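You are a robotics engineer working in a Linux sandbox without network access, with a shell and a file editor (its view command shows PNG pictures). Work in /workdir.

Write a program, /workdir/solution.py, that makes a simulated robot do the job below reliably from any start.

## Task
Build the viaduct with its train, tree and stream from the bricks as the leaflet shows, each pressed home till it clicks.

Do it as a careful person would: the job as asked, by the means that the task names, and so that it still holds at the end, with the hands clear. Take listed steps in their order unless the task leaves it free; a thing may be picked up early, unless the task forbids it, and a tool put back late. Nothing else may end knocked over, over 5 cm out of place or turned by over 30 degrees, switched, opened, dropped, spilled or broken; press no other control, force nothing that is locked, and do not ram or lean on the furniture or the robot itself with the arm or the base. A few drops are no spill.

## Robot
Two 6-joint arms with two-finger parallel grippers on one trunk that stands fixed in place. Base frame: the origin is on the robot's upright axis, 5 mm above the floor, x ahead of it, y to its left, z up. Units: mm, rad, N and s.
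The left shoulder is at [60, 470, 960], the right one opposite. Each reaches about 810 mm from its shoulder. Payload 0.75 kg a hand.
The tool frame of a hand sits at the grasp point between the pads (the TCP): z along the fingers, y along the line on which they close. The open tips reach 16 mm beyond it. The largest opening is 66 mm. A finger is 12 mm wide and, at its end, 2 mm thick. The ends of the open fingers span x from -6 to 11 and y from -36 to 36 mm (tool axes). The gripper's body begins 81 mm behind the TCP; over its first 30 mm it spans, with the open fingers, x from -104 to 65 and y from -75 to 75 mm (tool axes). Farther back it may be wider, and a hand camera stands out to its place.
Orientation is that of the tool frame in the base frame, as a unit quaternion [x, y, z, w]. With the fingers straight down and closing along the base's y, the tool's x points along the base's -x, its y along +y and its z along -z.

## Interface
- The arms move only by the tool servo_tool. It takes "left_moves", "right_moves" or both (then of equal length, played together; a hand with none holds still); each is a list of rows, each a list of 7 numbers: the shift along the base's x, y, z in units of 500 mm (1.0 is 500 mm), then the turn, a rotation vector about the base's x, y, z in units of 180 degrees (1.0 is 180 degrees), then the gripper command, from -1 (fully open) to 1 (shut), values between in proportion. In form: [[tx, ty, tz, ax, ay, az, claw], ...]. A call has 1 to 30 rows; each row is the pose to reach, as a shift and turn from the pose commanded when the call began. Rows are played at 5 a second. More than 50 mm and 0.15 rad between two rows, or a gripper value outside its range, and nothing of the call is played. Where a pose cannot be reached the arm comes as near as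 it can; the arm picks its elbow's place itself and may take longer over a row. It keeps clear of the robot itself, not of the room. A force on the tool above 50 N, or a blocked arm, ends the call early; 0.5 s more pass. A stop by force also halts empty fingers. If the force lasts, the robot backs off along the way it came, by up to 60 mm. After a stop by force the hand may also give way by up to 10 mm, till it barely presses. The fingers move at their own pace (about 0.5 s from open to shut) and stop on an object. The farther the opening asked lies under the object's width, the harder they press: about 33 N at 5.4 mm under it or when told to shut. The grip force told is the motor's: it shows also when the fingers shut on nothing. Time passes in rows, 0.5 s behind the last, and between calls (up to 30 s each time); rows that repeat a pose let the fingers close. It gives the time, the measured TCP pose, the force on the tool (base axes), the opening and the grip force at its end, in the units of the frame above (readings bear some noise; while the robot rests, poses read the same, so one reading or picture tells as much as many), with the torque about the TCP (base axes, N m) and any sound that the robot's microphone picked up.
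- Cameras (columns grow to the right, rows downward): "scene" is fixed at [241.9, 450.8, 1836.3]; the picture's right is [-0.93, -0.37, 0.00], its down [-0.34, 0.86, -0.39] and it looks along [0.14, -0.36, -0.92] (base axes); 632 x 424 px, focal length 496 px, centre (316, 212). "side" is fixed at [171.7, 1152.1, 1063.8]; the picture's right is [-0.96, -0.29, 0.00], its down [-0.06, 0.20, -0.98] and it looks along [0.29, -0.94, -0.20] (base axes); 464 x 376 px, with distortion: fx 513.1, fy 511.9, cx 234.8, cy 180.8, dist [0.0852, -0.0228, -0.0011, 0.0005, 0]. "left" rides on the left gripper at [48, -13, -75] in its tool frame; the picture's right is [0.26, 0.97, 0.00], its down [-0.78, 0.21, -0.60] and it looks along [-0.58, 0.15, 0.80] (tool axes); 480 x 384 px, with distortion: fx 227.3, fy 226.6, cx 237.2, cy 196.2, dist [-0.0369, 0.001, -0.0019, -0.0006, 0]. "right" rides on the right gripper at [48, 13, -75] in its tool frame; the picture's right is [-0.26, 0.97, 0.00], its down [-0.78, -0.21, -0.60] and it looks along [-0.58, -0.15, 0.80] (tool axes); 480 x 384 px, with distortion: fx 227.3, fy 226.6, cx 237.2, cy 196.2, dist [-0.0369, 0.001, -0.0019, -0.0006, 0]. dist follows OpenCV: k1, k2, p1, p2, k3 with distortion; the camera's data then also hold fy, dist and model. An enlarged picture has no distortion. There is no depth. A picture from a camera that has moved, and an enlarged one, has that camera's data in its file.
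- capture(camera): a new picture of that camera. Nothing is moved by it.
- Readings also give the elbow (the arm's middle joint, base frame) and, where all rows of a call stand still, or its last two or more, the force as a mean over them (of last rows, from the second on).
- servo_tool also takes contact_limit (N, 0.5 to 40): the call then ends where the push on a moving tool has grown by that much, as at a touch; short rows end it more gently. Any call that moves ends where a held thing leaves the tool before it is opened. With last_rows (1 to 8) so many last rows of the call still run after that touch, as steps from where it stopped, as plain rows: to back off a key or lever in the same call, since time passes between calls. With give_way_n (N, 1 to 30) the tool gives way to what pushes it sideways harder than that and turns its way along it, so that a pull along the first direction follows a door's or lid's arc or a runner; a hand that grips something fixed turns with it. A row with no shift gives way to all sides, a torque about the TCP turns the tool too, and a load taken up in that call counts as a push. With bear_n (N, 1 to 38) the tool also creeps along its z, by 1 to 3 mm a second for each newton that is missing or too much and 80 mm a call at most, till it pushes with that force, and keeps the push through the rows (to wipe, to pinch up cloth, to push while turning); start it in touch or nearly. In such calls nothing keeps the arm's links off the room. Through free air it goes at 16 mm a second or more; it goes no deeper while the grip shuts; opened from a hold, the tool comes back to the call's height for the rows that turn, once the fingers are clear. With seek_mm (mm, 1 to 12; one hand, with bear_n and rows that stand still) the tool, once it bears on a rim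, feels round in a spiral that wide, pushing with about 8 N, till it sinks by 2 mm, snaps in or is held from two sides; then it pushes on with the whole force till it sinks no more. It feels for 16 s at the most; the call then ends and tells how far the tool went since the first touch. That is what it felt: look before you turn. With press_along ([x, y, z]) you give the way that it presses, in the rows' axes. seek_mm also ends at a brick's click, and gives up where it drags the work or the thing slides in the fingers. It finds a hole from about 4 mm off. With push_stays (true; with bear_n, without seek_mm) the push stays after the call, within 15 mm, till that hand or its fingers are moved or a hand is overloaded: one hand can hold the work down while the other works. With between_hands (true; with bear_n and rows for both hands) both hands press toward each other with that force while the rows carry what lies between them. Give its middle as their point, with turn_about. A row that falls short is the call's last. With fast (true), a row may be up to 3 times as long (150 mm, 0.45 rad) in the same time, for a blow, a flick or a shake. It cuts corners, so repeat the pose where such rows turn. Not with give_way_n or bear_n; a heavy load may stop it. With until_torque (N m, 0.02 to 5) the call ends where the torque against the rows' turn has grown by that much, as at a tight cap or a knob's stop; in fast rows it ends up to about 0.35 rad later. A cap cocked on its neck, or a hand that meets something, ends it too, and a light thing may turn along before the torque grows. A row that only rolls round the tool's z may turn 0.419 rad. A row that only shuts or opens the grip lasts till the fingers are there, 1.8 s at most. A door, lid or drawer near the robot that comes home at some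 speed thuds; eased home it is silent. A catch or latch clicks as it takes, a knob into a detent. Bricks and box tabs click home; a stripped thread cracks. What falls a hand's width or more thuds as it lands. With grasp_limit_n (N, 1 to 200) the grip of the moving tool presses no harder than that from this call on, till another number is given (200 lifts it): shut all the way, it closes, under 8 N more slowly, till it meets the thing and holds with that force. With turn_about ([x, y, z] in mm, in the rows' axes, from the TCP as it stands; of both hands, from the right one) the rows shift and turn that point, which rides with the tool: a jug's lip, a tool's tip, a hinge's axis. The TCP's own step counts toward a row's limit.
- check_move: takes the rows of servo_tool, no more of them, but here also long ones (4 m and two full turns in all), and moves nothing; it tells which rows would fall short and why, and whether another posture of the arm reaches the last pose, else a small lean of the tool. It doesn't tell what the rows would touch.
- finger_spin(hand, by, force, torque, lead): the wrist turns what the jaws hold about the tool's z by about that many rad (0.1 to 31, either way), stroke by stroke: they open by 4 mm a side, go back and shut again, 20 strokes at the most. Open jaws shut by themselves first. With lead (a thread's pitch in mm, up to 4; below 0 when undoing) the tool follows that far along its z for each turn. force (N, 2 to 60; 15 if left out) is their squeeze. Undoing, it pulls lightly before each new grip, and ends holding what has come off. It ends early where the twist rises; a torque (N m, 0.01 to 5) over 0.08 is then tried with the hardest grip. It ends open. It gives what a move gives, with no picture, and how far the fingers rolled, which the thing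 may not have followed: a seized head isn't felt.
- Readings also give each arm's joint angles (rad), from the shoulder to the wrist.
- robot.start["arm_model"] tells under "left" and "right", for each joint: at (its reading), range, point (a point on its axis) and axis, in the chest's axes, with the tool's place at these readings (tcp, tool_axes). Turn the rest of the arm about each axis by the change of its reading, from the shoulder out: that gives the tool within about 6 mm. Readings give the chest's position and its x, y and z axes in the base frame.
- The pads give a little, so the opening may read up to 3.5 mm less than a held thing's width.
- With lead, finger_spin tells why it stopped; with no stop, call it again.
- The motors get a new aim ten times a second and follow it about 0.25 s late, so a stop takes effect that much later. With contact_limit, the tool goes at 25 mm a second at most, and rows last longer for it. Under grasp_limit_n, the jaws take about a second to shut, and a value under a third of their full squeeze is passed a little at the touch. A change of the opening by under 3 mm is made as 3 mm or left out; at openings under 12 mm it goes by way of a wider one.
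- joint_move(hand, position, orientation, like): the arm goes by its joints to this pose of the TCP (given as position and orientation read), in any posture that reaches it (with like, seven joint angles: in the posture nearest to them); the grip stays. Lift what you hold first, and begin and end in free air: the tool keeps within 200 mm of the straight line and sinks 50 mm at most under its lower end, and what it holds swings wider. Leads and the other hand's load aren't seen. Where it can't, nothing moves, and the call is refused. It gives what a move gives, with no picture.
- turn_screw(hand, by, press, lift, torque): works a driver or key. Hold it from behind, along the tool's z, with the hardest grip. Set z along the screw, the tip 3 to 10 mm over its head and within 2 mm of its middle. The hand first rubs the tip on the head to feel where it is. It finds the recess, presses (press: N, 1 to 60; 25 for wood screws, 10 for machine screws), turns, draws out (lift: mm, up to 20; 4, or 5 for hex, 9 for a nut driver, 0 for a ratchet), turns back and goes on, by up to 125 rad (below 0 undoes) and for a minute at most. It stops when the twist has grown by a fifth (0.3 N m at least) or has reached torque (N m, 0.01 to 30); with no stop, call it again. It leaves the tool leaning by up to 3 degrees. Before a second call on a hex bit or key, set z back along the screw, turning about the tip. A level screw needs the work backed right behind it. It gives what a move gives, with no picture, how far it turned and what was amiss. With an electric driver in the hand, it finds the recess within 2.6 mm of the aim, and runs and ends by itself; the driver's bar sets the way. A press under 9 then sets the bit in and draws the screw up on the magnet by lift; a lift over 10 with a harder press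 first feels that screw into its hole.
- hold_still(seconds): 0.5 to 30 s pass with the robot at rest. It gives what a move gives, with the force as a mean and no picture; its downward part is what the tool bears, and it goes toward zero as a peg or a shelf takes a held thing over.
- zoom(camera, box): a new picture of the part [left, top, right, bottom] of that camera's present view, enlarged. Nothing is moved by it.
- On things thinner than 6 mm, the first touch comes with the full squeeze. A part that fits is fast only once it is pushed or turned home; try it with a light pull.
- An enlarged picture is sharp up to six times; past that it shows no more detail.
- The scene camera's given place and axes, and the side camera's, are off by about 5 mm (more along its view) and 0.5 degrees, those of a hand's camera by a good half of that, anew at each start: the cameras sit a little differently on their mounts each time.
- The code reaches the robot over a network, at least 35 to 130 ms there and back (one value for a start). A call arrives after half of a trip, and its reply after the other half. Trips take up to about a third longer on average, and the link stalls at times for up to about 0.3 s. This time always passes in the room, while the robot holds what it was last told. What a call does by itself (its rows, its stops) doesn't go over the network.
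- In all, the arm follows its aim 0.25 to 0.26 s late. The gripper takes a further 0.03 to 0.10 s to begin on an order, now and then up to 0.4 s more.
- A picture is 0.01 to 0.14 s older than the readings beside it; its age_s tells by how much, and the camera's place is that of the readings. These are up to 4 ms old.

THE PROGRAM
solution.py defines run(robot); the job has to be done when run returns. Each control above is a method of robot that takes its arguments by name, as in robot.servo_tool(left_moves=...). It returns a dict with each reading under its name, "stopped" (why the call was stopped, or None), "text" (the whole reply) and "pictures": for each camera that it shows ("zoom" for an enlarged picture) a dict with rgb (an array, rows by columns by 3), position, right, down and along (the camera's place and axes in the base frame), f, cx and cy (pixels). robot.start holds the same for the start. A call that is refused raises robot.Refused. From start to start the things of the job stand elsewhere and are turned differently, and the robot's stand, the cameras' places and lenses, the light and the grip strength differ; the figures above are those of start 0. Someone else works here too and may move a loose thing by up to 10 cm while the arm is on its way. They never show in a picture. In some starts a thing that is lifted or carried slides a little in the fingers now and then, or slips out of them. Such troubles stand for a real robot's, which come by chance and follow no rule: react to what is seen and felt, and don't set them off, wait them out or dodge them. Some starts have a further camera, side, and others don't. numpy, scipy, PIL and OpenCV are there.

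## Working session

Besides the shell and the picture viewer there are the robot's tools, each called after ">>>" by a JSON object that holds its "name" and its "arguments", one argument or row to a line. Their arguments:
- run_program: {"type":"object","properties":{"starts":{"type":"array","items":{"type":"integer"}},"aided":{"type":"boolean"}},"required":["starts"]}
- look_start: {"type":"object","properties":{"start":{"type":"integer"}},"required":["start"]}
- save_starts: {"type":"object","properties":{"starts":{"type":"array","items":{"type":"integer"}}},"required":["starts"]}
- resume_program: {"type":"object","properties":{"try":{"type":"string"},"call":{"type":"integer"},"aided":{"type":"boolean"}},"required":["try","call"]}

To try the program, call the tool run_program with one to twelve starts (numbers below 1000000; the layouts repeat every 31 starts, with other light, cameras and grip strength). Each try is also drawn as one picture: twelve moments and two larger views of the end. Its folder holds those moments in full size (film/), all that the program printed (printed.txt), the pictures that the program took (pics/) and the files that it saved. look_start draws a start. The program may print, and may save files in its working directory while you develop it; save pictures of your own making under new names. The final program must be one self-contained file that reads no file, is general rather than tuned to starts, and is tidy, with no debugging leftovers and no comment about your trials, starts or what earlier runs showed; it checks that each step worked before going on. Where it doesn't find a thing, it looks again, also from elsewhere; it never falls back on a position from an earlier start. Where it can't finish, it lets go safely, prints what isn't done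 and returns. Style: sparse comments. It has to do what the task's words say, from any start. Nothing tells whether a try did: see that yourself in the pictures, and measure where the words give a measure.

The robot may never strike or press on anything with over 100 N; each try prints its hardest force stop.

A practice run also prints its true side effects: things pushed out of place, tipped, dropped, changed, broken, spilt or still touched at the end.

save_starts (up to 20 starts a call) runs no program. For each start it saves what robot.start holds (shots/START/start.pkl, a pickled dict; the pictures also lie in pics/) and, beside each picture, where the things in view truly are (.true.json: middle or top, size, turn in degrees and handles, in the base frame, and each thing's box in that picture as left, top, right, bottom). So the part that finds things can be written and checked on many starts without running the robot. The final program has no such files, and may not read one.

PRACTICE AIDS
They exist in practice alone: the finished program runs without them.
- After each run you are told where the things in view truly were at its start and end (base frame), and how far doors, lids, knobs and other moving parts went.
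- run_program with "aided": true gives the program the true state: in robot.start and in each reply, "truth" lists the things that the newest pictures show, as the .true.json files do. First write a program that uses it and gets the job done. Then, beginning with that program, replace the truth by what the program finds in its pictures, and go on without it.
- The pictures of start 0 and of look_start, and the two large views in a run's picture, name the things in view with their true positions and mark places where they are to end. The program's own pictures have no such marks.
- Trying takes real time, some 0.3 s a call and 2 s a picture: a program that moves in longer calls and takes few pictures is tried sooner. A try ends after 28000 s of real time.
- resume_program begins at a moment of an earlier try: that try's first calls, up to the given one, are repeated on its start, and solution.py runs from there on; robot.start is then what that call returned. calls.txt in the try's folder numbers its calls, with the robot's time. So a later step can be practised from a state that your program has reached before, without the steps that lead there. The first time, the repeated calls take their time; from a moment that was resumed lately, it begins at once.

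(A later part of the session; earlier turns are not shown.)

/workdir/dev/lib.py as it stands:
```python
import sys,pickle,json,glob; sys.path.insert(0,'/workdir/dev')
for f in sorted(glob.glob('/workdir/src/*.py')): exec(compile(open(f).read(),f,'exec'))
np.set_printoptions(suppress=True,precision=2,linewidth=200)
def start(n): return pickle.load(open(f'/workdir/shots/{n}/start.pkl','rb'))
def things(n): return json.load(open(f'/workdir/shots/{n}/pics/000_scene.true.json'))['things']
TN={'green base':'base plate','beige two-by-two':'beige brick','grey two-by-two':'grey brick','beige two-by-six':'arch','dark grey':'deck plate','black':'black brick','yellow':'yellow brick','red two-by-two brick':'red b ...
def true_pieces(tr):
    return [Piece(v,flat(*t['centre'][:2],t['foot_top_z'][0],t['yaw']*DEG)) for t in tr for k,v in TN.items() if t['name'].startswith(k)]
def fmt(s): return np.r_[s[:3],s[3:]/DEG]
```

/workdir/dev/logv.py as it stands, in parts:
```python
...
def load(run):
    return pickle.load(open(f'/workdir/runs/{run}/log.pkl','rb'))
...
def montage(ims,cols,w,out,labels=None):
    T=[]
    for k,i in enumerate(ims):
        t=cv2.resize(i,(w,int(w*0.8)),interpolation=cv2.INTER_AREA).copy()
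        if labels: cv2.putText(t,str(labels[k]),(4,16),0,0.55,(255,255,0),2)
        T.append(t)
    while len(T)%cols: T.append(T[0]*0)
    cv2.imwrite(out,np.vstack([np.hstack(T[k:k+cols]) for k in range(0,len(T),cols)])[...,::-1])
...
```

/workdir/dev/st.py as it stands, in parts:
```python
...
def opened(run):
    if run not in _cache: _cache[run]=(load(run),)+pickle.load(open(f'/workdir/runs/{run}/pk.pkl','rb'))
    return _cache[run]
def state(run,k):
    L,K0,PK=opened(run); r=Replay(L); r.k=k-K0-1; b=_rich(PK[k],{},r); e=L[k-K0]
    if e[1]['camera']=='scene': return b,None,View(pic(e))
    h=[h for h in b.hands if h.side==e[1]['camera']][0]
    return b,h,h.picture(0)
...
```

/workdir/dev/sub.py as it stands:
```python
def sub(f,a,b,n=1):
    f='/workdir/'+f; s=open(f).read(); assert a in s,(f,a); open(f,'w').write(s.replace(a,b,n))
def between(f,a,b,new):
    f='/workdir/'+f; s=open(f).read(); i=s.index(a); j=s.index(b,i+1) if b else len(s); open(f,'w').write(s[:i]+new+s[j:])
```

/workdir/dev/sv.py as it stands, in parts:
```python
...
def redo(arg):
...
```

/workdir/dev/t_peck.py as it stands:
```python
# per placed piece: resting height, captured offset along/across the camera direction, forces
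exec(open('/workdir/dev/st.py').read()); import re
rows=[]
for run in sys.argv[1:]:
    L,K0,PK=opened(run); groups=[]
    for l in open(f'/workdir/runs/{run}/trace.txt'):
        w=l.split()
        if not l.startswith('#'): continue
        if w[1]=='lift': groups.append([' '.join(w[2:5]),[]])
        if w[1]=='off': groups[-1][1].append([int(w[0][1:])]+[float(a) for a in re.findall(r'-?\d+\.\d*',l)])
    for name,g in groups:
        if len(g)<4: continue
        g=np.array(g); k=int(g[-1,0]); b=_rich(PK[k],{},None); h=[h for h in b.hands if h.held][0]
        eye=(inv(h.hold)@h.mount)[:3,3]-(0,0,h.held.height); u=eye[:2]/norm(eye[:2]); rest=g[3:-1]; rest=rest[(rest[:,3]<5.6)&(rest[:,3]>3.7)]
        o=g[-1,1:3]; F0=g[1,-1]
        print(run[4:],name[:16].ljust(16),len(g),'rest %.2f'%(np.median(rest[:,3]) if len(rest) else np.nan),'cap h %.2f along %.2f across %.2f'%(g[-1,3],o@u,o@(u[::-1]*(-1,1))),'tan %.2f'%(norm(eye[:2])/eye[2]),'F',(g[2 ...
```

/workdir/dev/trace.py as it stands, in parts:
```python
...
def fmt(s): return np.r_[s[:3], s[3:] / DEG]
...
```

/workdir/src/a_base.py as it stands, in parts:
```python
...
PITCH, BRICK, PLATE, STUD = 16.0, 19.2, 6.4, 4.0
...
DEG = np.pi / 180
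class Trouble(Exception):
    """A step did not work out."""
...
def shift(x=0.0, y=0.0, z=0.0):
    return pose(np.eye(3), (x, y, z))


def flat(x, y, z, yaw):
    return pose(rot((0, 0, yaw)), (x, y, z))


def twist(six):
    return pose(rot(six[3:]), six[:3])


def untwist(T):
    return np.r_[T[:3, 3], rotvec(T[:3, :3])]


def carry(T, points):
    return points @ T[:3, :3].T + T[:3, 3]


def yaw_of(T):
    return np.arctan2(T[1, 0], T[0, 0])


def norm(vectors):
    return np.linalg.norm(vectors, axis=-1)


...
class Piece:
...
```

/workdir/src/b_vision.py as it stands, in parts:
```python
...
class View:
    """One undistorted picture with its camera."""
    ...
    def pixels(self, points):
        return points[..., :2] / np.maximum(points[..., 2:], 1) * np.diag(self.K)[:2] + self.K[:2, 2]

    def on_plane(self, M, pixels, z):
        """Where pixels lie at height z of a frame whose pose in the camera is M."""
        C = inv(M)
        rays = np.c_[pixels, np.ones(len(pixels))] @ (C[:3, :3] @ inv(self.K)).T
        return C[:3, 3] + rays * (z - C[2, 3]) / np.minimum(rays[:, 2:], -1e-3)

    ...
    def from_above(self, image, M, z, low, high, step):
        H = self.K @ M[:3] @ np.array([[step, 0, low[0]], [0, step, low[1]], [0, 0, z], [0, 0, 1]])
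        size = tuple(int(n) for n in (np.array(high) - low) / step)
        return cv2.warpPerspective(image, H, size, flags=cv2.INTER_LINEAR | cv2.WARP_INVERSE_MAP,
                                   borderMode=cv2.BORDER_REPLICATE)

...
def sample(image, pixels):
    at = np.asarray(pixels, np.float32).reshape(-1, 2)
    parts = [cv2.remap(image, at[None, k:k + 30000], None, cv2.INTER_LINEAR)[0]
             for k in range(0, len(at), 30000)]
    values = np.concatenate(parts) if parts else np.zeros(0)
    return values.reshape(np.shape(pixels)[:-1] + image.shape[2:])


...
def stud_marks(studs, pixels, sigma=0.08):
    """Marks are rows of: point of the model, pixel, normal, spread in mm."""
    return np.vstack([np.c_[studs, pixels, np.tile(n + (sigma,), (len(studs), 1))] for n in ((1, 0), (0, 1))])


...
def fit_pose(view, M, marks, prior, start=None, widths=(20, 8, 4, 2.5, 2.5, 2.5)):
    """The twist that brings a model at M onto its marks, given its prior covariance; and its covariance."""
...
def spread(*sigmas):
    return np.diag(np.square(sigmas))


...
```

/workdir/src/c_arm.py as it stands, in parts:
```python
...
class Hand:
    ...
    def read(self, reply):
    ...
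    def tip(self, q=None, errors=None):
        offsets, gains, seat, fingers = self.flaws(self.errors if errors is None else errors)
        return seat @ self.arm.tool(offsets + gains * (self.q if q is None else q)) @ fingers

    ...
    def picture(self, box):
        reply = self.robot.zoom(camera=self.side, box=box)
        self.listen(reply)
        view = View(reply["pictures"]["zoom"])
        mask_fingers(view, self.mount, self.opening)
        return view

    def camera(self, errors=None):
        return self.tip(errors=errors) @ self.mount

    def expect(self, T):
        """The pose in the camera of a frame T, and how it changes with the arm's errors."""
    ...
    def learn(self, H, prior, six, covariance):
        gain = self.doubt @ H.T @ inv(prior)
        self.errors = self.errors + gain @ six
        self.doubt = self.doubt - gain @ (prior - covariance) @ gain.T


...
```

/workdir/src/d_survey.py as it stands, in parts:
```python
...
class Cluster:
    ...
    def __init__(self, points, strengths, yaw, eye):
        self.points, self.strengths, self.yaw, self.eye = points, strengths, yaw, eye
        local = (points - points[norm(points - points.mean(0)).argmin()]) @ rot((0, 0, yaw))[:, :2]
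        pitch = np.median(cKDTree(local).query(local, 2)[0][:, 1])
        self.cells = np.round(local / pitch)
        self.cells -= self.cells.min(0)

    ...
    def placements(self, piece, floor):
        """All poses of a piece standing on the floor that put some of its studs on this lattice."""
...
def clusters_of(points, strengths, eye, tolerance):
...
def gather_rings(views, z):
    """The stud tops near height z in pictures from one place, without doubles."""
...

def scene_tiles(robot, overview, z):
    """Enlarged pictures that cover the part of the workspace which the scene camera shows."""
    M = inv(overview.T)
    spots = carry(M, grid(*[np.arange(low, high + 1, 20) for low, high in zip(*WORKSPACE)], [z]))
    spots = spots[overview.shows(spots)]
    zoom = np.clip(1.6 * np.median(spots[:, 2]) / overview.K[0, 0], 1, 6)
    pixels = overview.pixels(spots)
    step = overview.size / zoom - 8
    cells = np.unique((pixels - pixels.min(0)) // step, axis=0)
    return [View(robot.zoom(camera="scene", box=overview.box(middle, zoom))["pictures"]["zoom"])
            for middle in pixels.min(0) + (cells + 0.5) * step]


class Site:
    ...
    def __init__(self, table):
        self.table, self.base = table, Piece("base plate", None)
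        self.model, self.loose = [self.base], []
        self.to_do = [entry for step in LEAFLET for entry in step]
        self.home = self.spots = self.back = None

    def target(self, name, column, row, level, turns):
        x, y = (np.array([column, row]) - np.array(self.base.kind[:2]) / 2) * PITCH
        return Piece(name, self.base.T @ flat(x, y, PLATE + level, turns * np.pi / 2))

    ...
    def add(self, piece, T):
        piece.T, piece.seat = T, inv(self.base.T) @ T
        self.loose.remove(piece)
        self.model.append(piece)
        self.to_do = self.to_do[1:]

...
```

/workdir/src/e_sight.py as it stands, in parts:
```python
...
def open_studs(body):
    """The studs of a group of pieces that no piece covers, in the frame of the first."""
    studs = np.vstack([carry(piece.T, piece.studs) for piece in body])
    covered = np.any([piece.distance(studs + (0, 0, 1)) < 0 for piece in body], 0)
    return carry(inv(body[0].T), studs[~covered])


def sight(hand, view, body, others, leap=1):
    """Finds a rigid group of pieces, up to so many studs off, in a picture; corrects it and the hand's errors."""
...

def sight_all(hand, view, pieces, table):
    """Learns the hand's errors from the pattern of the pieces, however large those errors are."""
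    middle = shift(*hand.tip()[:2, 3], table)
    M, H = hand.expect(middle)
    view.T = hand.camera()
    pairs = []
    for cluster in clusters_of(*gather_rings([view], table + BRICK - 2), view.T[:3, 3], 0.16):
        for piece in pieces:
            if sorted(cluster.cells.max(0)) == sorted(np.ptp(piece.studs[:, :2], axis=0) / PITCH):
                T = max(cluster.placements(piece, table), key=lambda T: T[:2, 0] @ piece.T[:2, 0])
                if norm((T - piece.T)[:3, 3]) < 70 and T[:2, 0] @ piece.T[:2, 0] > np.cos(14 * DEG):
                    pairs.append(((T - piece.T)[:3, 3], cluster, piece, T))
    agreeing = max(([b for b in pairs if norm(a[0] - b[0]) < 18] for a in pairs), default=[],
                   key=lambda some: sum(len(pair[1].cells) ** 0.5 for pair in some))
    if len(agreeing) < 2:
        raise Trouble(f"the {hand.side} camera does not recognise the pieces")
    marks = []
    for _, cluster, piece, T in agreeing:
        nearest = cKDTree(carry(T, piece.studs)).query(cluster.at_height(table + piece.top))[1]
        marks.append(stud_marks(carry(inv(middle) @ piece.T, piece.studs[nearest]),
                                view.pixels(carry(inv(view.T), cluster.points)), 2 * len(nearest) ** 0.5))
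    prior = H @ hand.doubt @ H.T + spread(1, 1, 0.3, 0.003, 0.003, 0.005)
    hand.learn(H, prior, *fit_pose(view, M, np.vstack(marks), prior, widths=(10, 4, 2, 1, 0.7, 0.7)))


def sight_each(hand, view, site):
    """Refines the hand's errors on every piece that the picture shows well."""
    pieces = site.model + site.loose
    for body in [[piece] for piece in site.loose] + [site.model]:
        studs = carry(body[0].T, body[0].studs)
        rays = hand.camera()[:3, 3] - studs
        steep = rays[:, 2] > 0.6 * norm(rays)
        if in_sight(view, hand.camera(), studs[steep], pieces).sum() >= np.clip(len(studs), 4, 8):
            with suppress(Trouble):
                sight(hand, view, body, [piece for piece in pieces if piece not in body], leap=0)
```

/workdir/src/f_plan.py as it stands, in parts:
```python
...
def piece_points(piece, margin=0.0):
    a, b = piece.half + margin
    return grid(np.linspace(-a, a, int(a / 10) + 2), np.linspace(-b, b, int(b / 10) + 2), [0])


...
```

View /workdir/pics/m.png

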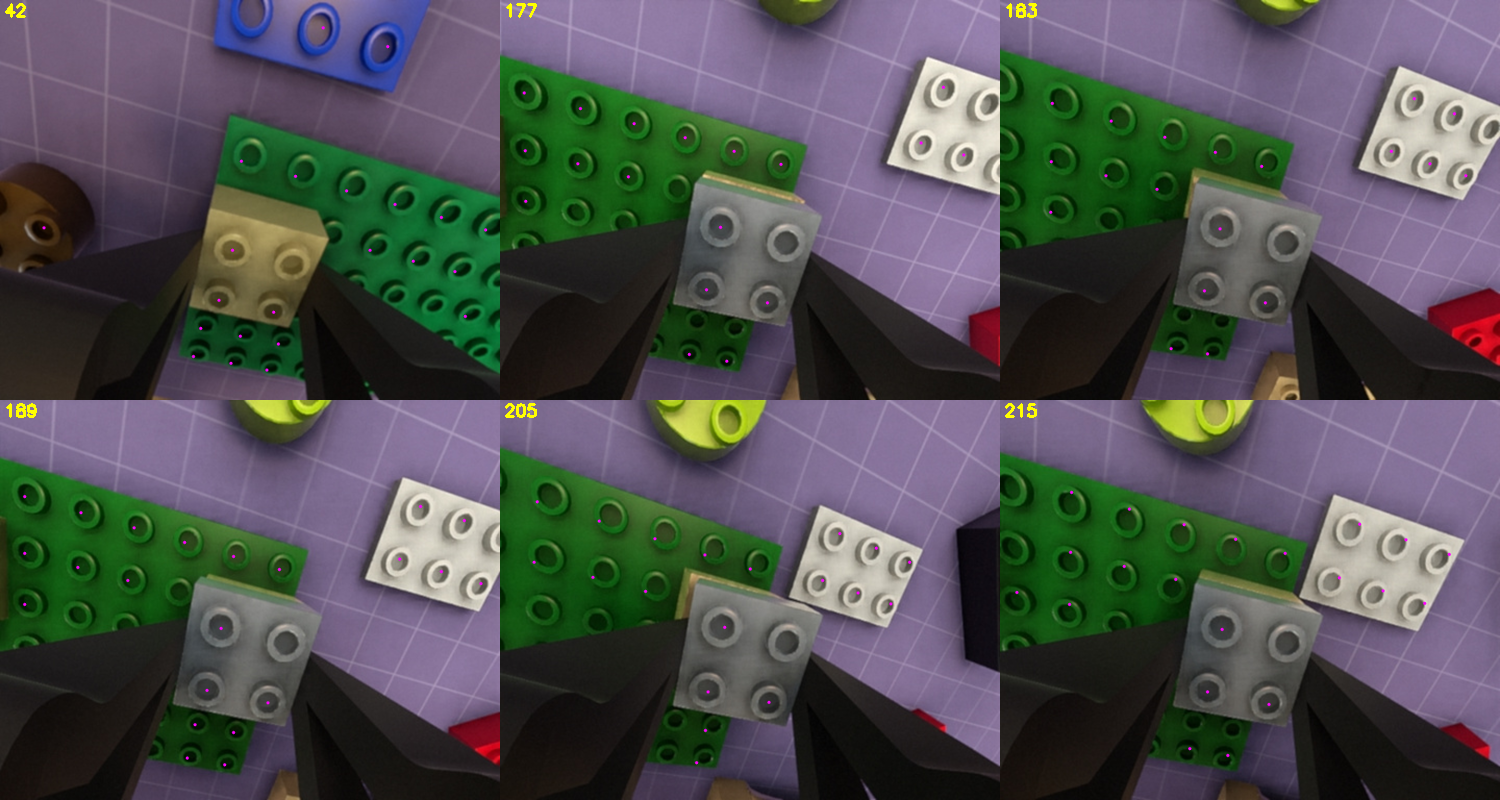

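```bash
cd /workdir && cat dev/t_plan.py; cat > /tmp/a.py <<'E'
exec(open('/workdir/dev/lib.py').read())
print([ (t['name'],t['centre'],t.get('size'),t.get('yaw')) for t in things(2) if not any(t['name'].startswith(k) for k in TN)])
for n in range(31):
    P=true_pieces(things(n)); b=[p for p in P if p.name=='base plate'][0]; c=carry(b.T,piece_points(b)); P=sorted([p for p in P if p is not b],key=lambda p:p.T[0,3])
    o=[t for t in things(n) if not any(t['name'].startswith(k) for k in TN)]
    print(n,'base',b.T[:2,3],round(yaw_of(b.T)/DEG),'front %.0f'%c[:,0].min(),[(p.name[:5],int(p.T[0,3]-b.T[0,3]),int(p.T[1,3]-b.T[1,3])) for p in P[:3]],[(t['name'][:8],t['centre'][:2],t.get('yaw')) for t in o])
E
python3 /tmp/a.py
```

```text
# offline planner: layouts from truth (15 pieces) or from runs' first survey
exec(open('/workdir/dev/sv.py').read())
import time
class R: pass
for n in sys.argv[1:] or range(31):
    r=R()
    if 'start' in str(n): r.start=unpack(load(n)[0][2]); s=redo(n)[0]
    else: r.start=start(n); T=true_pieces(things(n)); s=Site(T[0].T[2,3]); s.base.T=T[0].T; s.loose=T[1:]
    b=Builder(r); b.site=s; s.lay_out(); s.base.T=min((s.base.T@flat(0,0,0,t) for t in (0,np.pi)),key=b.effort); out=[]; t=time.time()
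    while s.to_do:
        tg=s.target(*s.to_do[0])
        if not [p for p in s.loose if p.name==tg.name]: s.loose.append(tg); s.add(tg,tg.T); continue
        for _ in range(5):
            try: m,k=b.choose()
            except Trouble: out.append('NONE:'+tg.name); p=[p for p in s.loose if p.name==tg.name][0]; s.add(p,tg.T); break
            if k!='place' or m.cost>6: out.append('%s%.0f'%(k[0],m.cost))
            if k=='place': s.add(m.piece,m.end); break
            m.piece.T=m.end
        else: out.append('LOOP'); s.add(m.piece,tg.T)
    print(n,*out,'t%.0f'%(time.time()-t),end=' | ',flush=True)
[]
0 base [434. 136.] 77 front 362 [('arch', -116, -251), ('grey ', -79, -139), ('arch', -46, -252)] []
1 base [414. 139.] 96 front 355 [('arch', -128, -331), ('arch', -91, -186), ('yello', -49, 179)] []
2 base [403. 223.] 87 front 349 [('grey ', -81, 43), ('arch', -60, -190), ('yello', -36, 323)] []
3 base [369. 164.] -90 front 321 [('grey ', -88, -365), ('beige', -51, -161), ('arch', -45, -275)] []
4 base [395. 102.] -92 front 343 [('arch', -111, -337), ('arch', -88, -224), ('beige', -12, -362)] []
5 base [402. 131.] 85 front 345 [('black', -96, -295), ('arch', -18, -151), ('arch', -13, -256)] []
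6 base [395. 207.] 72 front 315 [('arch', -88, -179), ('yello', -40, 170), ('arch', -23, -308)] []
7 base [367.  49.] 84 front 308 [('red b', -115, -284), ('grey ', -83, 12), ('arch', -67, -208)] []
8 base [414. -39.] 77 front 342 [('beige', -106, -259), ('arch', -95, -176), ('arch', -49, -251)] []
9 base [333. 216.] 99 front 268 [('red s', -101, 158), ('deck ', -53, 308), ('arch', -29, -206)] []
10 base [331. 165.] 58 front 231 [('grey ', -56, -353), ('beige', -45, -293), ('yello', -36, 257)] []
11 base [370. 108.] 89 front 320 [('beige', -82, -283), ('beige', -58, 185), ('arch', -56, -191)] []
12 base [412. 110.] 78 front 342 [('arch', -90, -177), ('beige', -49, -240), ('grey ', -14, -185)] []
13 base [394.   6.] -173 front 277 [('beige', -94, -264), ('arch', -78, -173), ('yello', -58, 275)] []
14 base [455. 150.] -99 front 390 [('beige', -156, -321), ('black', -119, -244), ('arch', -111, 0)] []
15 base [382. 186.] -180 front 270 [('red s', -115, 162), ('deck ', -86, 286), ('arch', -44, -149)] []
16 base [389. 130.] 88 front 337 [('arch', -85, -252), ('yello', -40, 254), ('deck ', -27, 163)] []
17 base [412. 154.] 94 front 357 [('yello', -58, 165), ('beige', -42, -287), ('arch', -38, -196)] []
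18 base [336.  59.] 91 front 286 [('beige', -69, -305), ('arch', -50, -175), ('yello', 2, 266)] []
19 base [359.  62.] 95 front 302 [('yello', -68, 207), ('arch', -37, -195), ('grey ', -32, -314)] []
20 base [370.  60.] 95 front 313 [('arch', -34, -197), ('red s', -22, 147), ('arch', 34, -254)] []
21 base [371.  99.] 77 front 299 [('arch', -95, -176), ('arch', -49, -252), ('red b', -17, -325)] []
22 base [348. 182.] 98 front 285 [('yello', -95, 280), ('deck ', -16, 282), ('arch', -12, -312)] []
23 base [371.  91.] 91 front 321 [('arch', -49, -193), ('beige', -41, -323), ('yello', -38, 147)] []
24 base [418.  10.] 80 front 352 [('arch', -85, -180), ('red b', -38, -264), ('arch', -14, -176)] []
25 base [346. 220.] 102 front 276 [('beige', -59, 317), ('arch', -18, -307), ('red b', 3, -161)] []
26 base [390. 129.] 96 front 331 [('yello', -77, 263), ('arch', -41, -215), ('deck ', 17, 305)] []
27 base [392.  99.] 79 front 324 [('arch', -88, -179), ('arch', -38, -252), ('deck ', -27, 223)] []
28 base [360.  62.] 86 front 305 [('arch', -94, -238), ('yello', -57, 283), ('arch', -9, -255)] []
29 base [387.  40.] 77 front 315 [('arch', -95, -175), ('beige', -53, 112), ('beige', -36, -234)] []
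30 base [365. 285.] 106 front 288 [('yello', -116, 268), ('deck ', -93, 168), ('grey ', -73, -54)] []
```

```bash
cd /workdir && cat > dev/tops.py <<'E'
exec(open('/workdir/dev/lib.py').read()); from logv import montage
def top(n,step=2.0,low=(150,-450),high=(800,750)):
    s=start(n); v=View(s['pictures']['scene']); z=true_pieces(things(n))[0].T[2,3]
    return v.from_above(v.rgb,inv(v.T),z,np.array(low),high,step)
if __name__=='__main__':
    ns=[int(a) for a in sys.argv[1:]]
    montage([np.ascontiguousarray(top(n,1.5).transpose(1,0,2)[::-1,::-1]) for n in ns],2,740,'/workdir/pics/m.png',ns)
E
python3 dev/tops.py 2 7 20 30 14 29
```

```text
(no output)
```

View /workdir/pics/m.png

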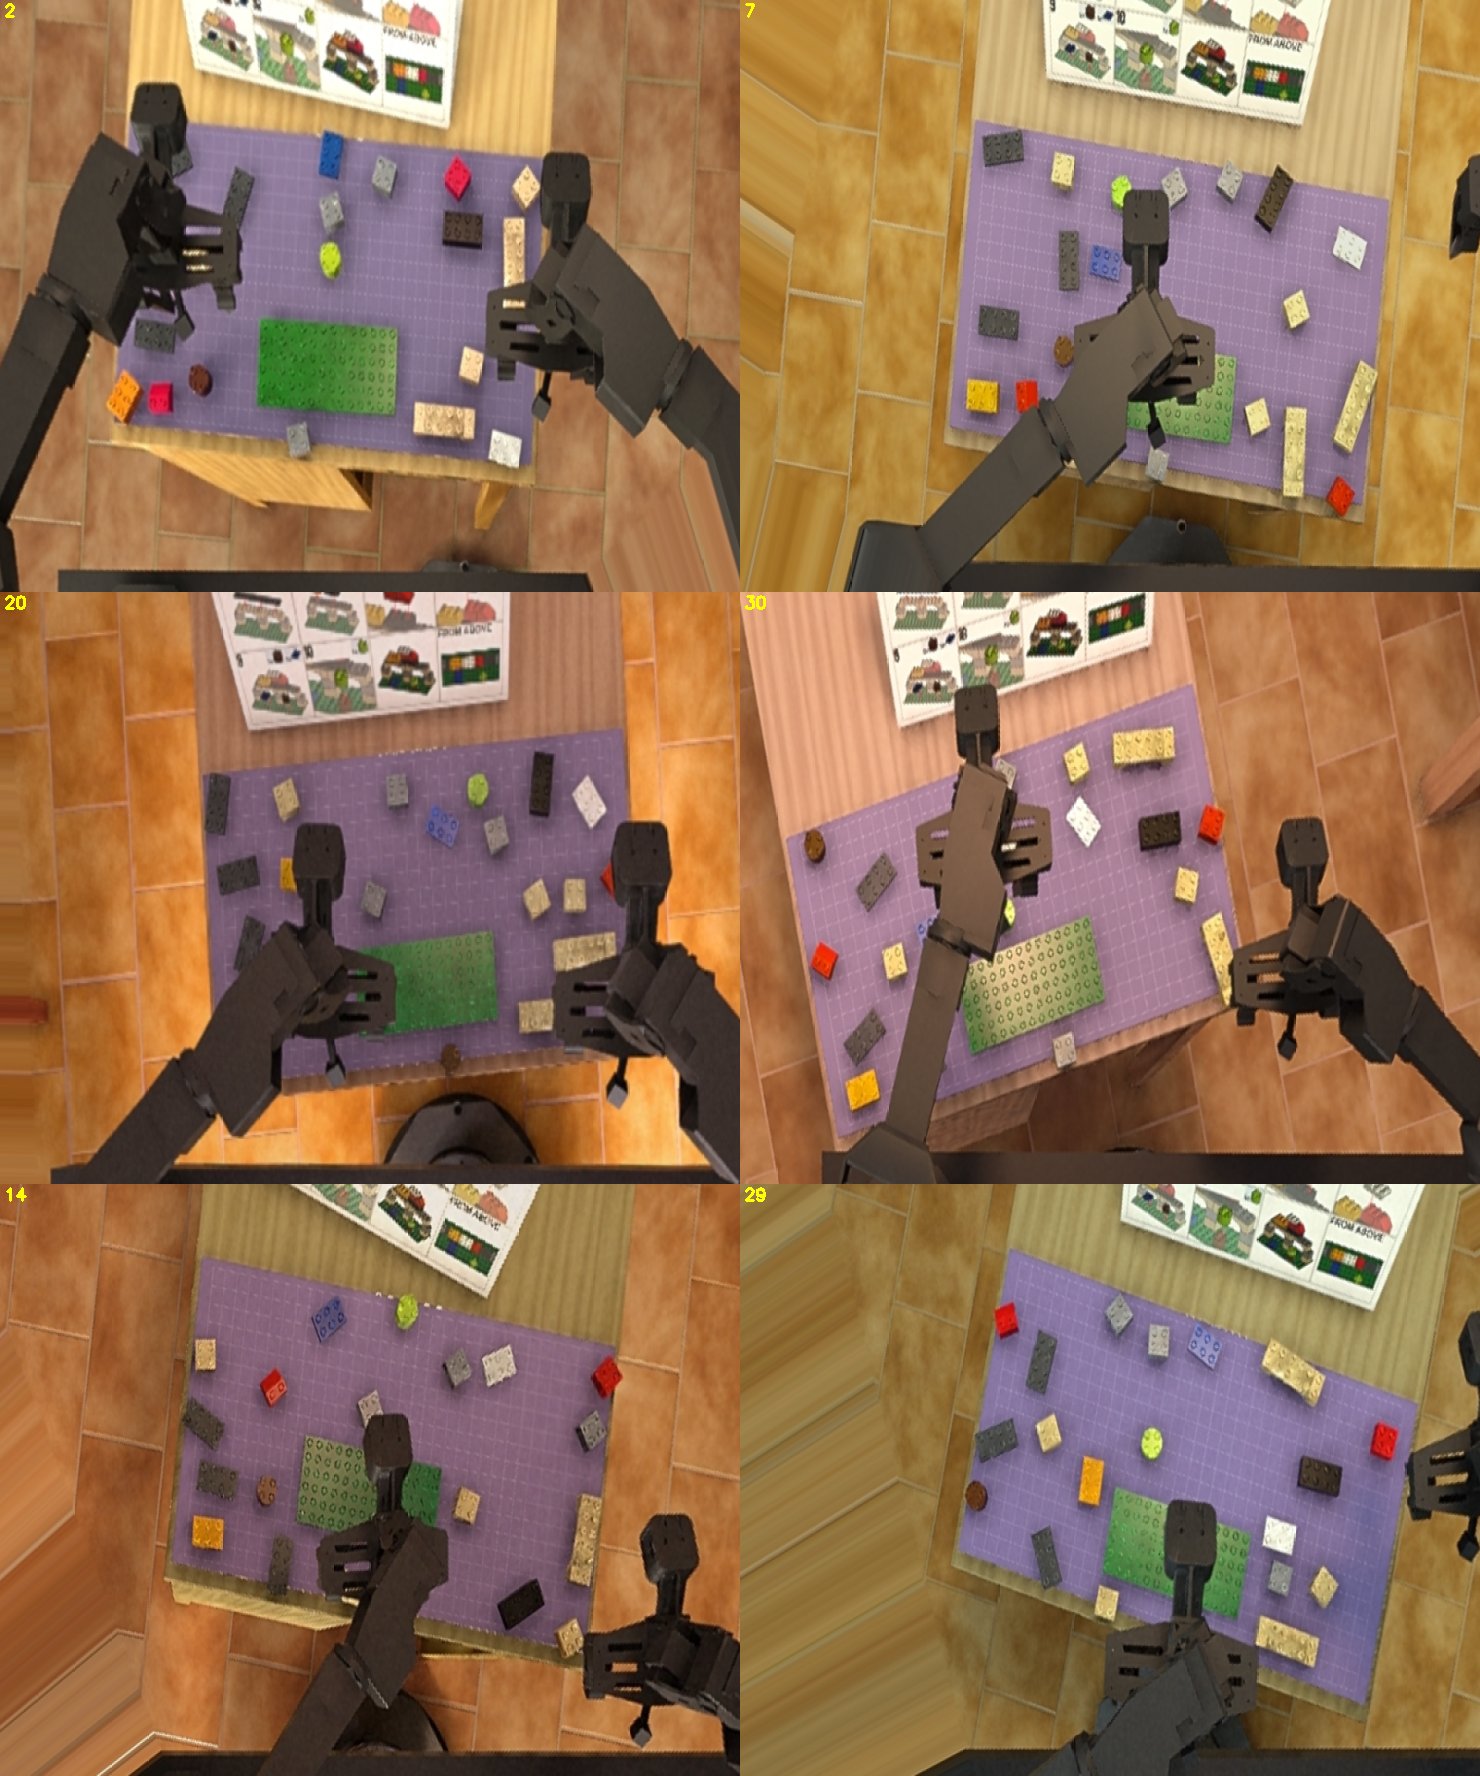

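```bash
cd /workdir && ls shots | tr '\n' ' '; cat > /tmp/e.py <<'E'
import sys; sys.path.insert(0,'/workdir/dev')
from sub import *
sub('src/d_survey.py','''def scene_tiles(''','''def find_mat(view, pieces):
    """The sides of the mat that the pieces lie on, as rows of outward direction and distance; the far side first."""
    middles = np.array([piece.T[:3, 3] for piece in pieces])
    M, steps = inv(view.T), np.arange(-500, 500, 2.0)
    between = (middles[:, None] + middles).reshape(-1, 3) / 2
    difference = view.log - np.median(sample(view.log, view.pixels(carry(M, between))), 0)
    unlike = np.tanh(np.hypot(difference.std(2) / 0.2, difference.mean(2) / 2))
    options = []
    for angle in np.arange(-30, 30, 0.4) * DEG:
        frame = flat(*middles.mean(0), angle)
        image, local = view.from_above(unlike, M @ frame, 0, (-500, -500), (500, 500), 2.0), carry(inv(frame), middles)
        sides = []
        for axis, sign in ((0, 1), (0, -1), (1, 1), (1, -1)):
            beside = (steps > local[:, 1 - axis].min()) & (steps < local[:, 1 - axis].max())
            profile = np.percentile(image.compress(beside, axis), 35, axis)
            inner, outer = np.roll(profile, 2 * sign), np.roll(profile, -2 * sign)
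            beyond = sign * steps - (sign * local[:, axis]).max()
            rise = (outer - inner) * (np.abs(beyond - 50) < 60)
            k = (rise / (inner + 0.5)).argmax()
            rise = np.gradient(profile * sign)[k - 3:k + 4].clip(1e-6) ** 2
            edge = frame[:2, 3] @ frame[:2, axis] + np.average(steps[k - 3:k + 4], weights=rise)
            sides.append(np.r_[sign * frame[:2, axis], sign * edge, rise.sum()])
        options.append(np.array(sides))
    return max(options, key=lambda sides: np.sqrt(sides[:, 3]).sum())[:, :3]


def scene_tiles(''')
E
python3 /tmp/e.py; cat > dev/t_mat.py <<'E'
exec(open('/workdir/dev/lib.py').read()); import time,os
for n in sorted(int(a) for a in os.listdir('shots')):
    s=start(n); v=View(s['pictures']['scene']); P=true_pieces(things(n)); t=time.time()
    m=find_mat(v,P); d=np.array([(m[:,2]-m[:,:2]@p.T[:2,3]).min() for p in P])
    print(n,'ang %.1f size %.0f %.0f base'%(np.arctan2(m[0,1],m[0,0])/DEG,m[0,2]+m[1,2],m[2,2]+m[3,2]),(m[:,2]-m[:,:2]@P[0].T[:2,3]).round(),np.sort(d)[:3].round(),'%.1fs'%(time.time()-t))
E
python3 dev/t_mat.py
```

```text
0 1 10 11 12 13 14 15 16 17 18 19 2 20 21 22 23 24 25 26 27 28 29 3 30 4 5 6 7 8 9 0 ang -13.6 size 337 677 base [250.  87. 340. 337.] [10. 24. 28.] 1.1s
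1 ang -6.4 size 336 674 base [239.  98. 276. 398.] [ 7. 21. 26.] 1.1s
2 ang -4.0 size 337 658 base [246.  92. 317. 341.] [-2.  8. 26.] 1.1s
3 ang -8.4 size 338 672 base [281.  57. 267. 405.] [-7. 21. 23.] 1.1s
4 ang -10.4 size 341 680 base [261.  80. 301. 378.] [11. 20. 27.] 1.1s
5 ang -6.8 size 342 681 base [264.  78. 346. 335.] [18. 25. 35.] 1.2s
6 ang -6.4 size 343 685 base [269.  74. 281. 404.] [ 6. 15. 34.] 1.1s
7 ang -7.2 size 341 680 base [258.  83. 356. 324.] [-1.  4. 19.] 1.1s
8 ang -14.8 size 341 680 base [257.  83. 341. 339.] [ 5. 13. 20.] 1.1s
9 ang 8.8 size 339 679 base [254.  85. 344. 335.] [ 8. 10. 18.] 1.1s
10 ang -2.4 size 341 682 base [254.  87. 324. 358.] [ 2.  3. 16.] 1.1s
11 ang -3.2 size 342 680 base [255.  87. 353. 328.] [19. 21. 27.] 1.0s
12 ang -12.8 size 336 670 base [251.  85. 344. 326.] [ 5. 25. 30.] 1.1s
13 ang -4.0 size 343 686 base [241. 102. 374. 313.] [23. 25. 27.] 1.1s
14 ang -8.4 size 341 680 base [223. 118. 308. 372.] [ 8. 11. 13.] 1.4s
15 ang 3.6 size 344 684 base [234. 111. 315. 369.] [ 6.  7. 24.] 1.1s
16 ang -3.6 size 363 682 base [260. 103. 340. 342.] [21. 25. 34.] 1.1s
17 ang 2.4 size 340 671 base [256.  84. 349. 322.] [11. 22. 24.] 1.0s
18 ang -5.6 size 337 676 base [270.  67. 345. 331.] [15. 15. 17.] 1.1s
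19 ang 3.6 size 337 676 base [246.  91. 341. 335.] [ 9. 23. 24.] 1.1s
20 ang 4.4 size 342 674 base [255.  87. 343. 332.] [23. 23. 38.] 1.1s
21 ang -14.4 size 338 677 base [253.  85. 342. 334.] [15. 21. 23.] 1.0s
22 ang 6.4 size 337 678 base [255.  83. 327. 352.] [14. 19. 28.] 1.1s
23 ang -0.0 size 337 675 base [262.  75. 342. 333.] [10. 26. 26.] 1.0s
24 ang -11.6 size 340 677 base [266.  74. 339. 338.] [10. 19. 27.] 1.1s
25 ang 10.4 size 339 679 base [243.  96. 343. 335.] [21. 23. 24.] 1.0s
26 ang 5.2 size 342 684 base [252.  90. 339. 345.] [15. 20. 27.] 1.1s
27 ang -12.4 size 341 682 base [254.  87. 344. 337.] [11. 13. 19.] 1.3s
28 ang -5.6 size 339 677 base [264.  74. 339. 338.] [-10.   4.  35.] 1.2s
29 ang -14.4 size 342 684 base [263.  79. 348. 336.] [ 0. 22. 22.] 1.2s
30 ang 14.4 size 344 688 base [258.  86. 340. 348.] [ 2. 25. 26.] 1.2s
```

```bash
cd /workdir && cat dev/sv.py; cat > dev/t_mat.py <<'E'
exec(open('/workdir/dev/sv.py').read())
for n in sys.argv[1:]:
    s=redo(n)[0]; L=load(n); v=View(pic([e for e in L if e[0]=='capture'][0])); P=s.model+s.loose
    m=find_mat(v,P); d=np.array([(m[:,2]-m[:,:2]@p.T[:2,3]).min() for p in P])
    print(n,'ang %.1f size %.0f %.0f base'%(np.arctan2(m[0,1],m[0,0])/DEG,m[0,2]+m[1,2],m[2,2]+m[3,2]),(m[:,2]-m[:,:2]@P[0].T[:2,3]).round(),[(P[i].name,round(float(d[i]),1)) for i in np.argsort(d)[:3]])
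E
python3 dev/t_mat.py 017_start0 018_start3 018_start4 020_start32 020_start33 020_start43 020_start48 020_start57 020_start61
```

```text
# sv.py RUN[:k] ... : redo survey offline, draw top view with rings and names -> pics/m.png
exec(open('/workdir/dev/st.py').read())
def redo(arg):
    run,*k=arg.split(':'); L=load(run); got={}
    global gather_rings
    g0=gather_rings
    def gather_rings(views,z): r=g0(views,z); got.update(views=views,z=z,rings=r); return r
    if k:
        b=state(run,max(a for a in opened(run)[2] if a<=int(k[0]) and L[a-opened(run)[1]][0]=='capture'))[0]; s,r=b.site,b.robot
    else:
        r=Replay(L); r.k=[i for i,e in enumerate(L) if e[0]=='capture'][0]-1; s=Site(TABLE_GUESS)
    try: s.survey(r)
    except Trouble as e: print(e)
    gather_rings=g0; return s,got
def top(s,got,low=(220,-380),high=(760,560),step=.7):
    low,high=np.array(low),np.array(high); z=got['z']; im=None
    for v in got['views']:
        a=v.from_above(v.rgb,inv(v.T),z,low,high,step); m=v.from_above(np.pad(v.clear[1:-1,1:-1],1),inv(v.T),z,low,high,step)>.99
        im=a*0 if im is None else im; im[m]=a[m]
    im=np.ascontiguousarray(im.transpose(1,0,2)[::-1,::-1]); px=lambda p:tuple(int(a) for a in ((high-p[:2])/step)[::-1]); eye=v.T[:3,3]
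    for p,w in zip(*got['rings']): cv2.circle(im,px(p),3 if w>.6 else 2,(255,0,255) if w>.6 else (0,255,255),-1)
    for p in s.loose+s.model[:1]:
        if p.T is None: continue
        c=carry(p.T,np.array([[-1,-1,1],[1,-1,1],[1,1,1],[-1,1,1]])*np.r_[p.half,p.height]); c=eye+(c-eye)*(z-eye[2])/(c[:,2:]-eye[2])
        cv2.polylines(im,[np.array([px(a) for a in c])],True,(255,255,0)); cv2.putText(im,p.name[:7],px(c.mean(0)+(28,20,0)),0,.55,(255,255,255),2)
    return im
if sys.argv[0].endswith('sv.py'):
    cv2.imwrite('/workdir/pics/m.png',np.vstack([top(*redo(a)) for a in sys.argv[1:]])[...,::-1])
017_start0 ang -13.6 size 337 677 base [254.  84. 342. 335.] [('beige brick', 8.8), ('deck plate', 27.8), ('black brick', 30.5)]
018_start3 ang -8.4 size 339 677 base [277.  61. 253. 424.] [('red brick', 12.8), ('yellow brick', 24.9), ('grey brick', 29.3)]
018_start4 ang -10.4 size 339 677 base [256.  82. 300. 376.] [('beige brick', 10.2), ('beige brick', 19.5), ('arch', 26.6)]
020_start32 ang -6.0 size 338 678 base [242.  96. 282. 396.] [('arch', 5.7), ('lime round brick', 19.9), ('black brick', 24.2)]
020_start33 ang -3.6 size 339 679 base [255.  84. 343. 336.] [('grey brick', 0.2), ('white plate', 14.8), ('blue plate', 21.5)]
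020_start43 ang -12.8 size 338 679 base [254.  84. 342. 337.] [('red brick', 14.6), ('lime round brick', 20.2), ('brown round brick', 27.5)]
020_start48 ang 3.2 size 339 677 base [255.  84. 343. 334.] [('grey brick', 21.3), ('grey brick', 22.2), ('grey brick', 23.7)]
020_start57 ang 5.2 size 338 677 base [254.  84. 343. 334.] [('beige brick', 11.9), ('beige brick', 15.4), ('arch', 25.2)]
020_start61 ang 15.2 size 340 679 base [256.  84. 341. 338.] [('grey brick', -0.1), ('red brick', 13.9), ('brown round brick', 23.2)]
```

```bash
cd /workdir
cat > /tmp/e.py <<'E'
import sys; sys.path.insert(0,'/workdir/dev')
from sub import *
between('src/e_sight.py','def sight_all(','def sight_each(','''def sight_all(hand, views, site):
    """Learns the hand's errors from the pattern of the pieces, however large those errors are."""
    middle, view, level = shift(*hand.tip()[:2, 3], site.table), views[0], site.table + BRICK - 2
    M, H = hand.expect(middle)
    prior = H @ hand.doubt @ H.T + spread(1, 1, 0.3, 0.003, 0.003, 0.005)
    for each in views:
        each.T = hand.camera()
    rings, strengths = gather_rings(views, level)
    pixels, tree = view.pixels(carry(inv(view.T), rings)), cKDTree(rings)
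    groups = [carry(inv(middle) @ body[0].T, open_studs(body)) for body in site.bodies()]
    studs, counts = np.vstack(groups), np.concatenate([np.full(len(group), len(group)) for group in groups])

    def grown(piece, T):
        """How well all pieces fit if this one is what appears at T; and the fit."""
        seen, fit, seed = inv(view.T) @ T @ inv(piece.T) @ middle, (None,), (piece.T - middle)[:3, 3]
        for radius in (norm(piece.half), 90, 160, 400, 400):
            miss, nearest = tree.query(view.on_plane(inv(view.T), view.pixels(carry(seen, studs)), level))
            met = (miss < 5) & (norm((studs - seed)[:, :2]) < radius)
            marks = stud_marks(studs[met], pixels[nearest[met]], 0.7 * counts[met] ** 0.5)
            fit = fit_pose(view, M, marks, prior, fit[0], (20, 4, 2))
            seen = M @ twist(fit[0])
        return (1 - miss[met] / 5) @ counts[met] ** -0.5, fit

    clusters = sorted(clusters_of(rings, strengths, view.T[:3, 3], 0.16), key=lambda c: -c.strengths.sum())
    score, fit = max((grown(piece, T) for cluster in clusters[:6] for piece in site.loose
                      for T in cluster.placements(piece, site.table)
                      if norm((T - piece.T)[:3, 3]) < 90 and T[:2, 0] @ piece.T[:2, 0] > np.cos(16 * DEG)),
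                     key=lambda result: result[0], default=(0, None))
    if score < 4:
        raise Trouble(f"the {hand.side} camera does not recognise the pieces")
    hand.learn(H, prior, *fit)
    return score


''')
sub('src/e_sight.py','''for body in [[piece] for piece in site.loose] + [site.model]:''','''for body in site.bodies():''')
sub('src/b_vision.py','''    return np.vstack([np.c_[studs, pixels, np.tile(n + (sigma,), (len(studs), 1))] for n in ((1, 0), (0, 1))])''','''    each = np.ones(len(studs))
    return np.vstack([np.c_[studs, pixels, np.outer(each, normal), each * sigma] for normal in np.eye(2)])''')
sub('src/d_survey.py','''    def target(self''','''    def bodies(self):
        return [[piece] for piece in self.loose] + [self.model]

    def margin(self, points):
        """How far points lie within the mat."""
        return (self.mat[:, 2] - points[..., :2] @ self.mat[:, :2].T).min(-1)

    def target(self''')
E
python3 /tmp/e.py; cat > dev/t_cal.py <<'E'
# redo first calibration, then predict later first looks at untouched pieces without learning
exec(open('/workdir/dev/st.py').read()); import time
def _i(s,*a): Exception.__init__(s,*a); NT[0]+=1
NT=[0]; Trouble.__init__=_i
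for run in sys.argv[1:]:
    L,K0,PK=opened(run); tr=[l.split() for l in open(f'/workdir/runs/{run}/trace.txt') if l.startswith('#')]
    for k0 in [int(w[0][1:]) for w in tr if w[1]=='fingers'][:2]:
        b,h,v=state(run,k0+1); s=b.site; orig=deepcopy([(p.name,p.T) for p in s.loose]); h.robot.k-=2; vs=[h.picture(0) for _ in range(3 if L[k0+2][0]=='zoom' else 2)]
        t=time.time(); tt=h.tip(); sc=sight_all(h,vs,s); t0=h.tip(); t=time.time()-t; NT[0]=0
        sight_each(h,vs[-1],s); t1=h.tip(); sight_each(h,vs[-2],s); out=[]; done=set()
        print(run,h.side,'score %.1f %.1fs'%(sc or 0,t),'fails',NT[0],fmt(untwist(inv(tt)@t0)).round(0),fmt(untwist(inv(t0)@t1)).round(1),fmt(untwist(inv(t1)@h.tip())).round(1))
        for k in [int(w[0][1:]) for w in tr if w[1]=='sight' and w[2]!='base' and int(w[0][1:])>k0+2]:
            if L[k][1]['camera']!=h.side: continue
            b2,h2,v2=state(run,k); h2.errors,h2.doubt,h2.last_look=h.errors,h.doubt,h.last_look
            i=min(range(len(orig)),key=lambda i:norm((orig[i][1]-h2.tip())[:2,3])); p=Piece(*orig[i])
            if i in done or norm((p.T-h2.tip())[:2,3])>20 or len(done)>5: continue
            done.add(i); t=h2.tip()
            try: sight(h2,v2,[p],[]); out.append(((p.T-orig[i][1])-(h2.tip()-t))[:3,3].round().astype(int))
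            except Trouble: out.append('X')
        print('   ',*out)
E
python3 dev/t_cal.py 018_start3 018_start4 020_start32 020_start33 020_start43 020_start48 020_start57 020_start61
```

```text
Traceback (most recent call last):
  File "/workdir/dev/t_cal.py", line 8, in <module>
    b,h,v=state(run,k0+1); s=b.site; orig=deepcopy([(p.name,p.T) for p in s.loose]); h.robot.k-=2; vs=[h.picture(0) for _ in range(3 if L[k0+2][0]=='zoom' else 2)]
          ~~~~~^^^^^^^^^^
  File "<string>", line 13, in state
  File "/workdir/src/c_arm.py", line 220, in picture
    self.listen(reply)
    ~~~~~~~~~~~^^^^^^^
  File "/workdir/src/c_arm.py", line 95, in listen
    self.clicks += heard.count("click") - heard.count("pop")
    ^^^^^^^^^^^
AttributeError: 'Hand' object has no attribute 'clicks'. Did you mean: 'clicked'?
```

```bash
cd /workdir && echo 'Hand.clicks=0' >> dev/lib.py; python3 dev/t_cal.py 018_start3 018_start4 020_start32 020_start33 020_start43 020_start48 020_start57 020_start61
```

```text
018_start3 left score 19.5 0.8s fails 0 [-3. 20. 14. -1.  2. -2.] [-0.4  0.8 -0.5  0.1  0.4  0. ] [ 0.1  0.   0.1  0.  -0.   0. ]
    [-1  3 -1] [ 6 -1 -2] [ 5  4 -2] [ 5  1 -2] [ 9 -3 -2] [-3  4 -1]
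018_start3 right score 19.4 0.8s fails 0 [-22.  12.  15.  -1.  -4.  -3.] [-0.2  0.7 -2.2 -0.3  0.1 -0.1] [ 0.2 -0.2  0.3 -0.  -0.1  0. ]
    [0 3 0] [ 1 -3  0] [-3  5  0] [ 1 -1  0] [-1  3  1]
018_start4 left score 22.4 0.7s fails 0 [-2.  2. -4.  1.  1. -1.] [-0.2  0.2 -0.3  0.1  0.1  0. ] [-0.   0.1  0.1  0.   0.  -0. ]
    [-2  1  0] [-2  1  0] [1 1 0] [ 0 -2  0] [-2  2  0] [0 0 0]
018_start4 right score 18.2 0.9s fails 1 [-1.  5. -4. -2. -2.  0.] [ 1.  -0.6 -0.5 -0.1 -0.2 -0.1] [-0.1 -0.2  0.2 -0.1  0.   0. ]
    [ 1  1 -1] [-1  3 -1] [ 0  1 -1] [-4  5  1] [ 0 -1 -2] [-1  4  1]
020_start32 left score 22.9 0.8s fails 0 [ 3. -1.  5.  0.  0. -3.] [-0.5 -0.   0.2  0.   0.1  0. ] [-0.1  0.  -0.1 -0.   0.   0. ]
    [ 0  1 -1] [-2  1 -1] [-1  1 -2] [0 2 0] [ 0  1 -1] [ 0  2 -1]
020_start32 right score 17.8 0.7s fails 0 [ 4. -1.  3. -4. -0.  3.] [-0.5 -0.6  0.6 -0.3  0.1 -0. ] [ 0.3 -0.2  0.2 -0.1 -0.1 -0. ]
    [-1  0  0] [0 1 0] [-2  0 -1] [-1  1  1] [0 2 1] [-1  1  0]
020_start33 left score 16.6 0.7s fails 0 [ 9. 10. 12. -2.  3. -1.] [-0.2 -0.1  0.  -0.1  0.1 -0. ] [-0.2 -0.2  0.2 -0.1  0.   0. ]
    [ 8  2 -3] [ 3  5 -3] [ 7  5 -3]
020_start33 right score 16.9 0.7s fails 0 [-2. 12. 13.  1. -1.  2.] [ 0.2  0.2 -0.2  0.1 -0.1  0. ] [-0.2 -0.   0.   0.   0.  -0. ]
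    [ 1 -1  1]
020_start43 left score 23.4 0.9s fails 0 [ 6. -9. -6. -1. -0.  3.] [ 0.7 -0.4  0.  -0.1 -0.1 -0. ] [-0.1  0.1  0.1  0.   0.   0. ]
    [ 0 -1  0] [-3 -2  1] [-5  0  1] [-3 -3  1] [-6  2  1] [ 2  0 -1]
020_start43 right score 21.2 0.7s fails 3 [10. -1. -7.  4.  1. -4.] [-0.2  0.5  0.9  0.2 -0.1  0.1] [ 0.1  0.1  0.   0.  -0.  -0. ]
    [ 1 -2  2] [ 0 -1  0] [ 0 -2  1] [ 3 -3  2] [ 0 -1  2] [ 2 -2  1]
020_start48 left score 20.3 0.7s fails 1 [11.  2.  2. -3. -1. -1.] [ 0.6  0.2  0.6  0.1 -0.1 -0. ] [ 0.  -0.2  0.2 -0.1 -0.  -0. ]
    [0 2 2] [5 0 1] [ 7 -1  2] [4 3 2] [5 3 3] [6 0 1]
020_start48 right score 16.0 0.7s fails 5 [ 4.  6.  5.  3.  0. -3.] [ 0.6  0.2 -1.   0.2 -0.1  0. ] [-0.2  0.3 -0.1  0.1  0.1  0. ]
    [ 0 -1 -1] [1 1 1] [0 0 1]
020_start57 left score 16.7 0.8s fails 4 [ 7.  4. -8.  3. -1.  2.] [ 0.4  1.7  1.   0.4 -0.   0. ] [-0.3  0.4  0.   0.1  0.1  0. ]
    [-3 -6  2]
020_start57 right score 15.2 0.6s fails 2 [-11.  13.  -8.  -0.  -2.  -1.] [ 0.2  1.1  0.8  0.2 -0.2 -0.1] [ 0.6 -0.  -0.1  0.  -0.   0.1]
   
020_start61 left score 19.6 0.6s fails 0 [-1.  2.  2.  1. -0. -6.] [ 0.2 -0.1  0.4 -0.1 -0.1 -0. ] [-0.1  0.6 -0.1  0.2  0.1  0. ]
    [0 0 1] [3 2 1] [-1  0  0] [-11  -4  -1] [0 1 0] [-1  1  0]
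```

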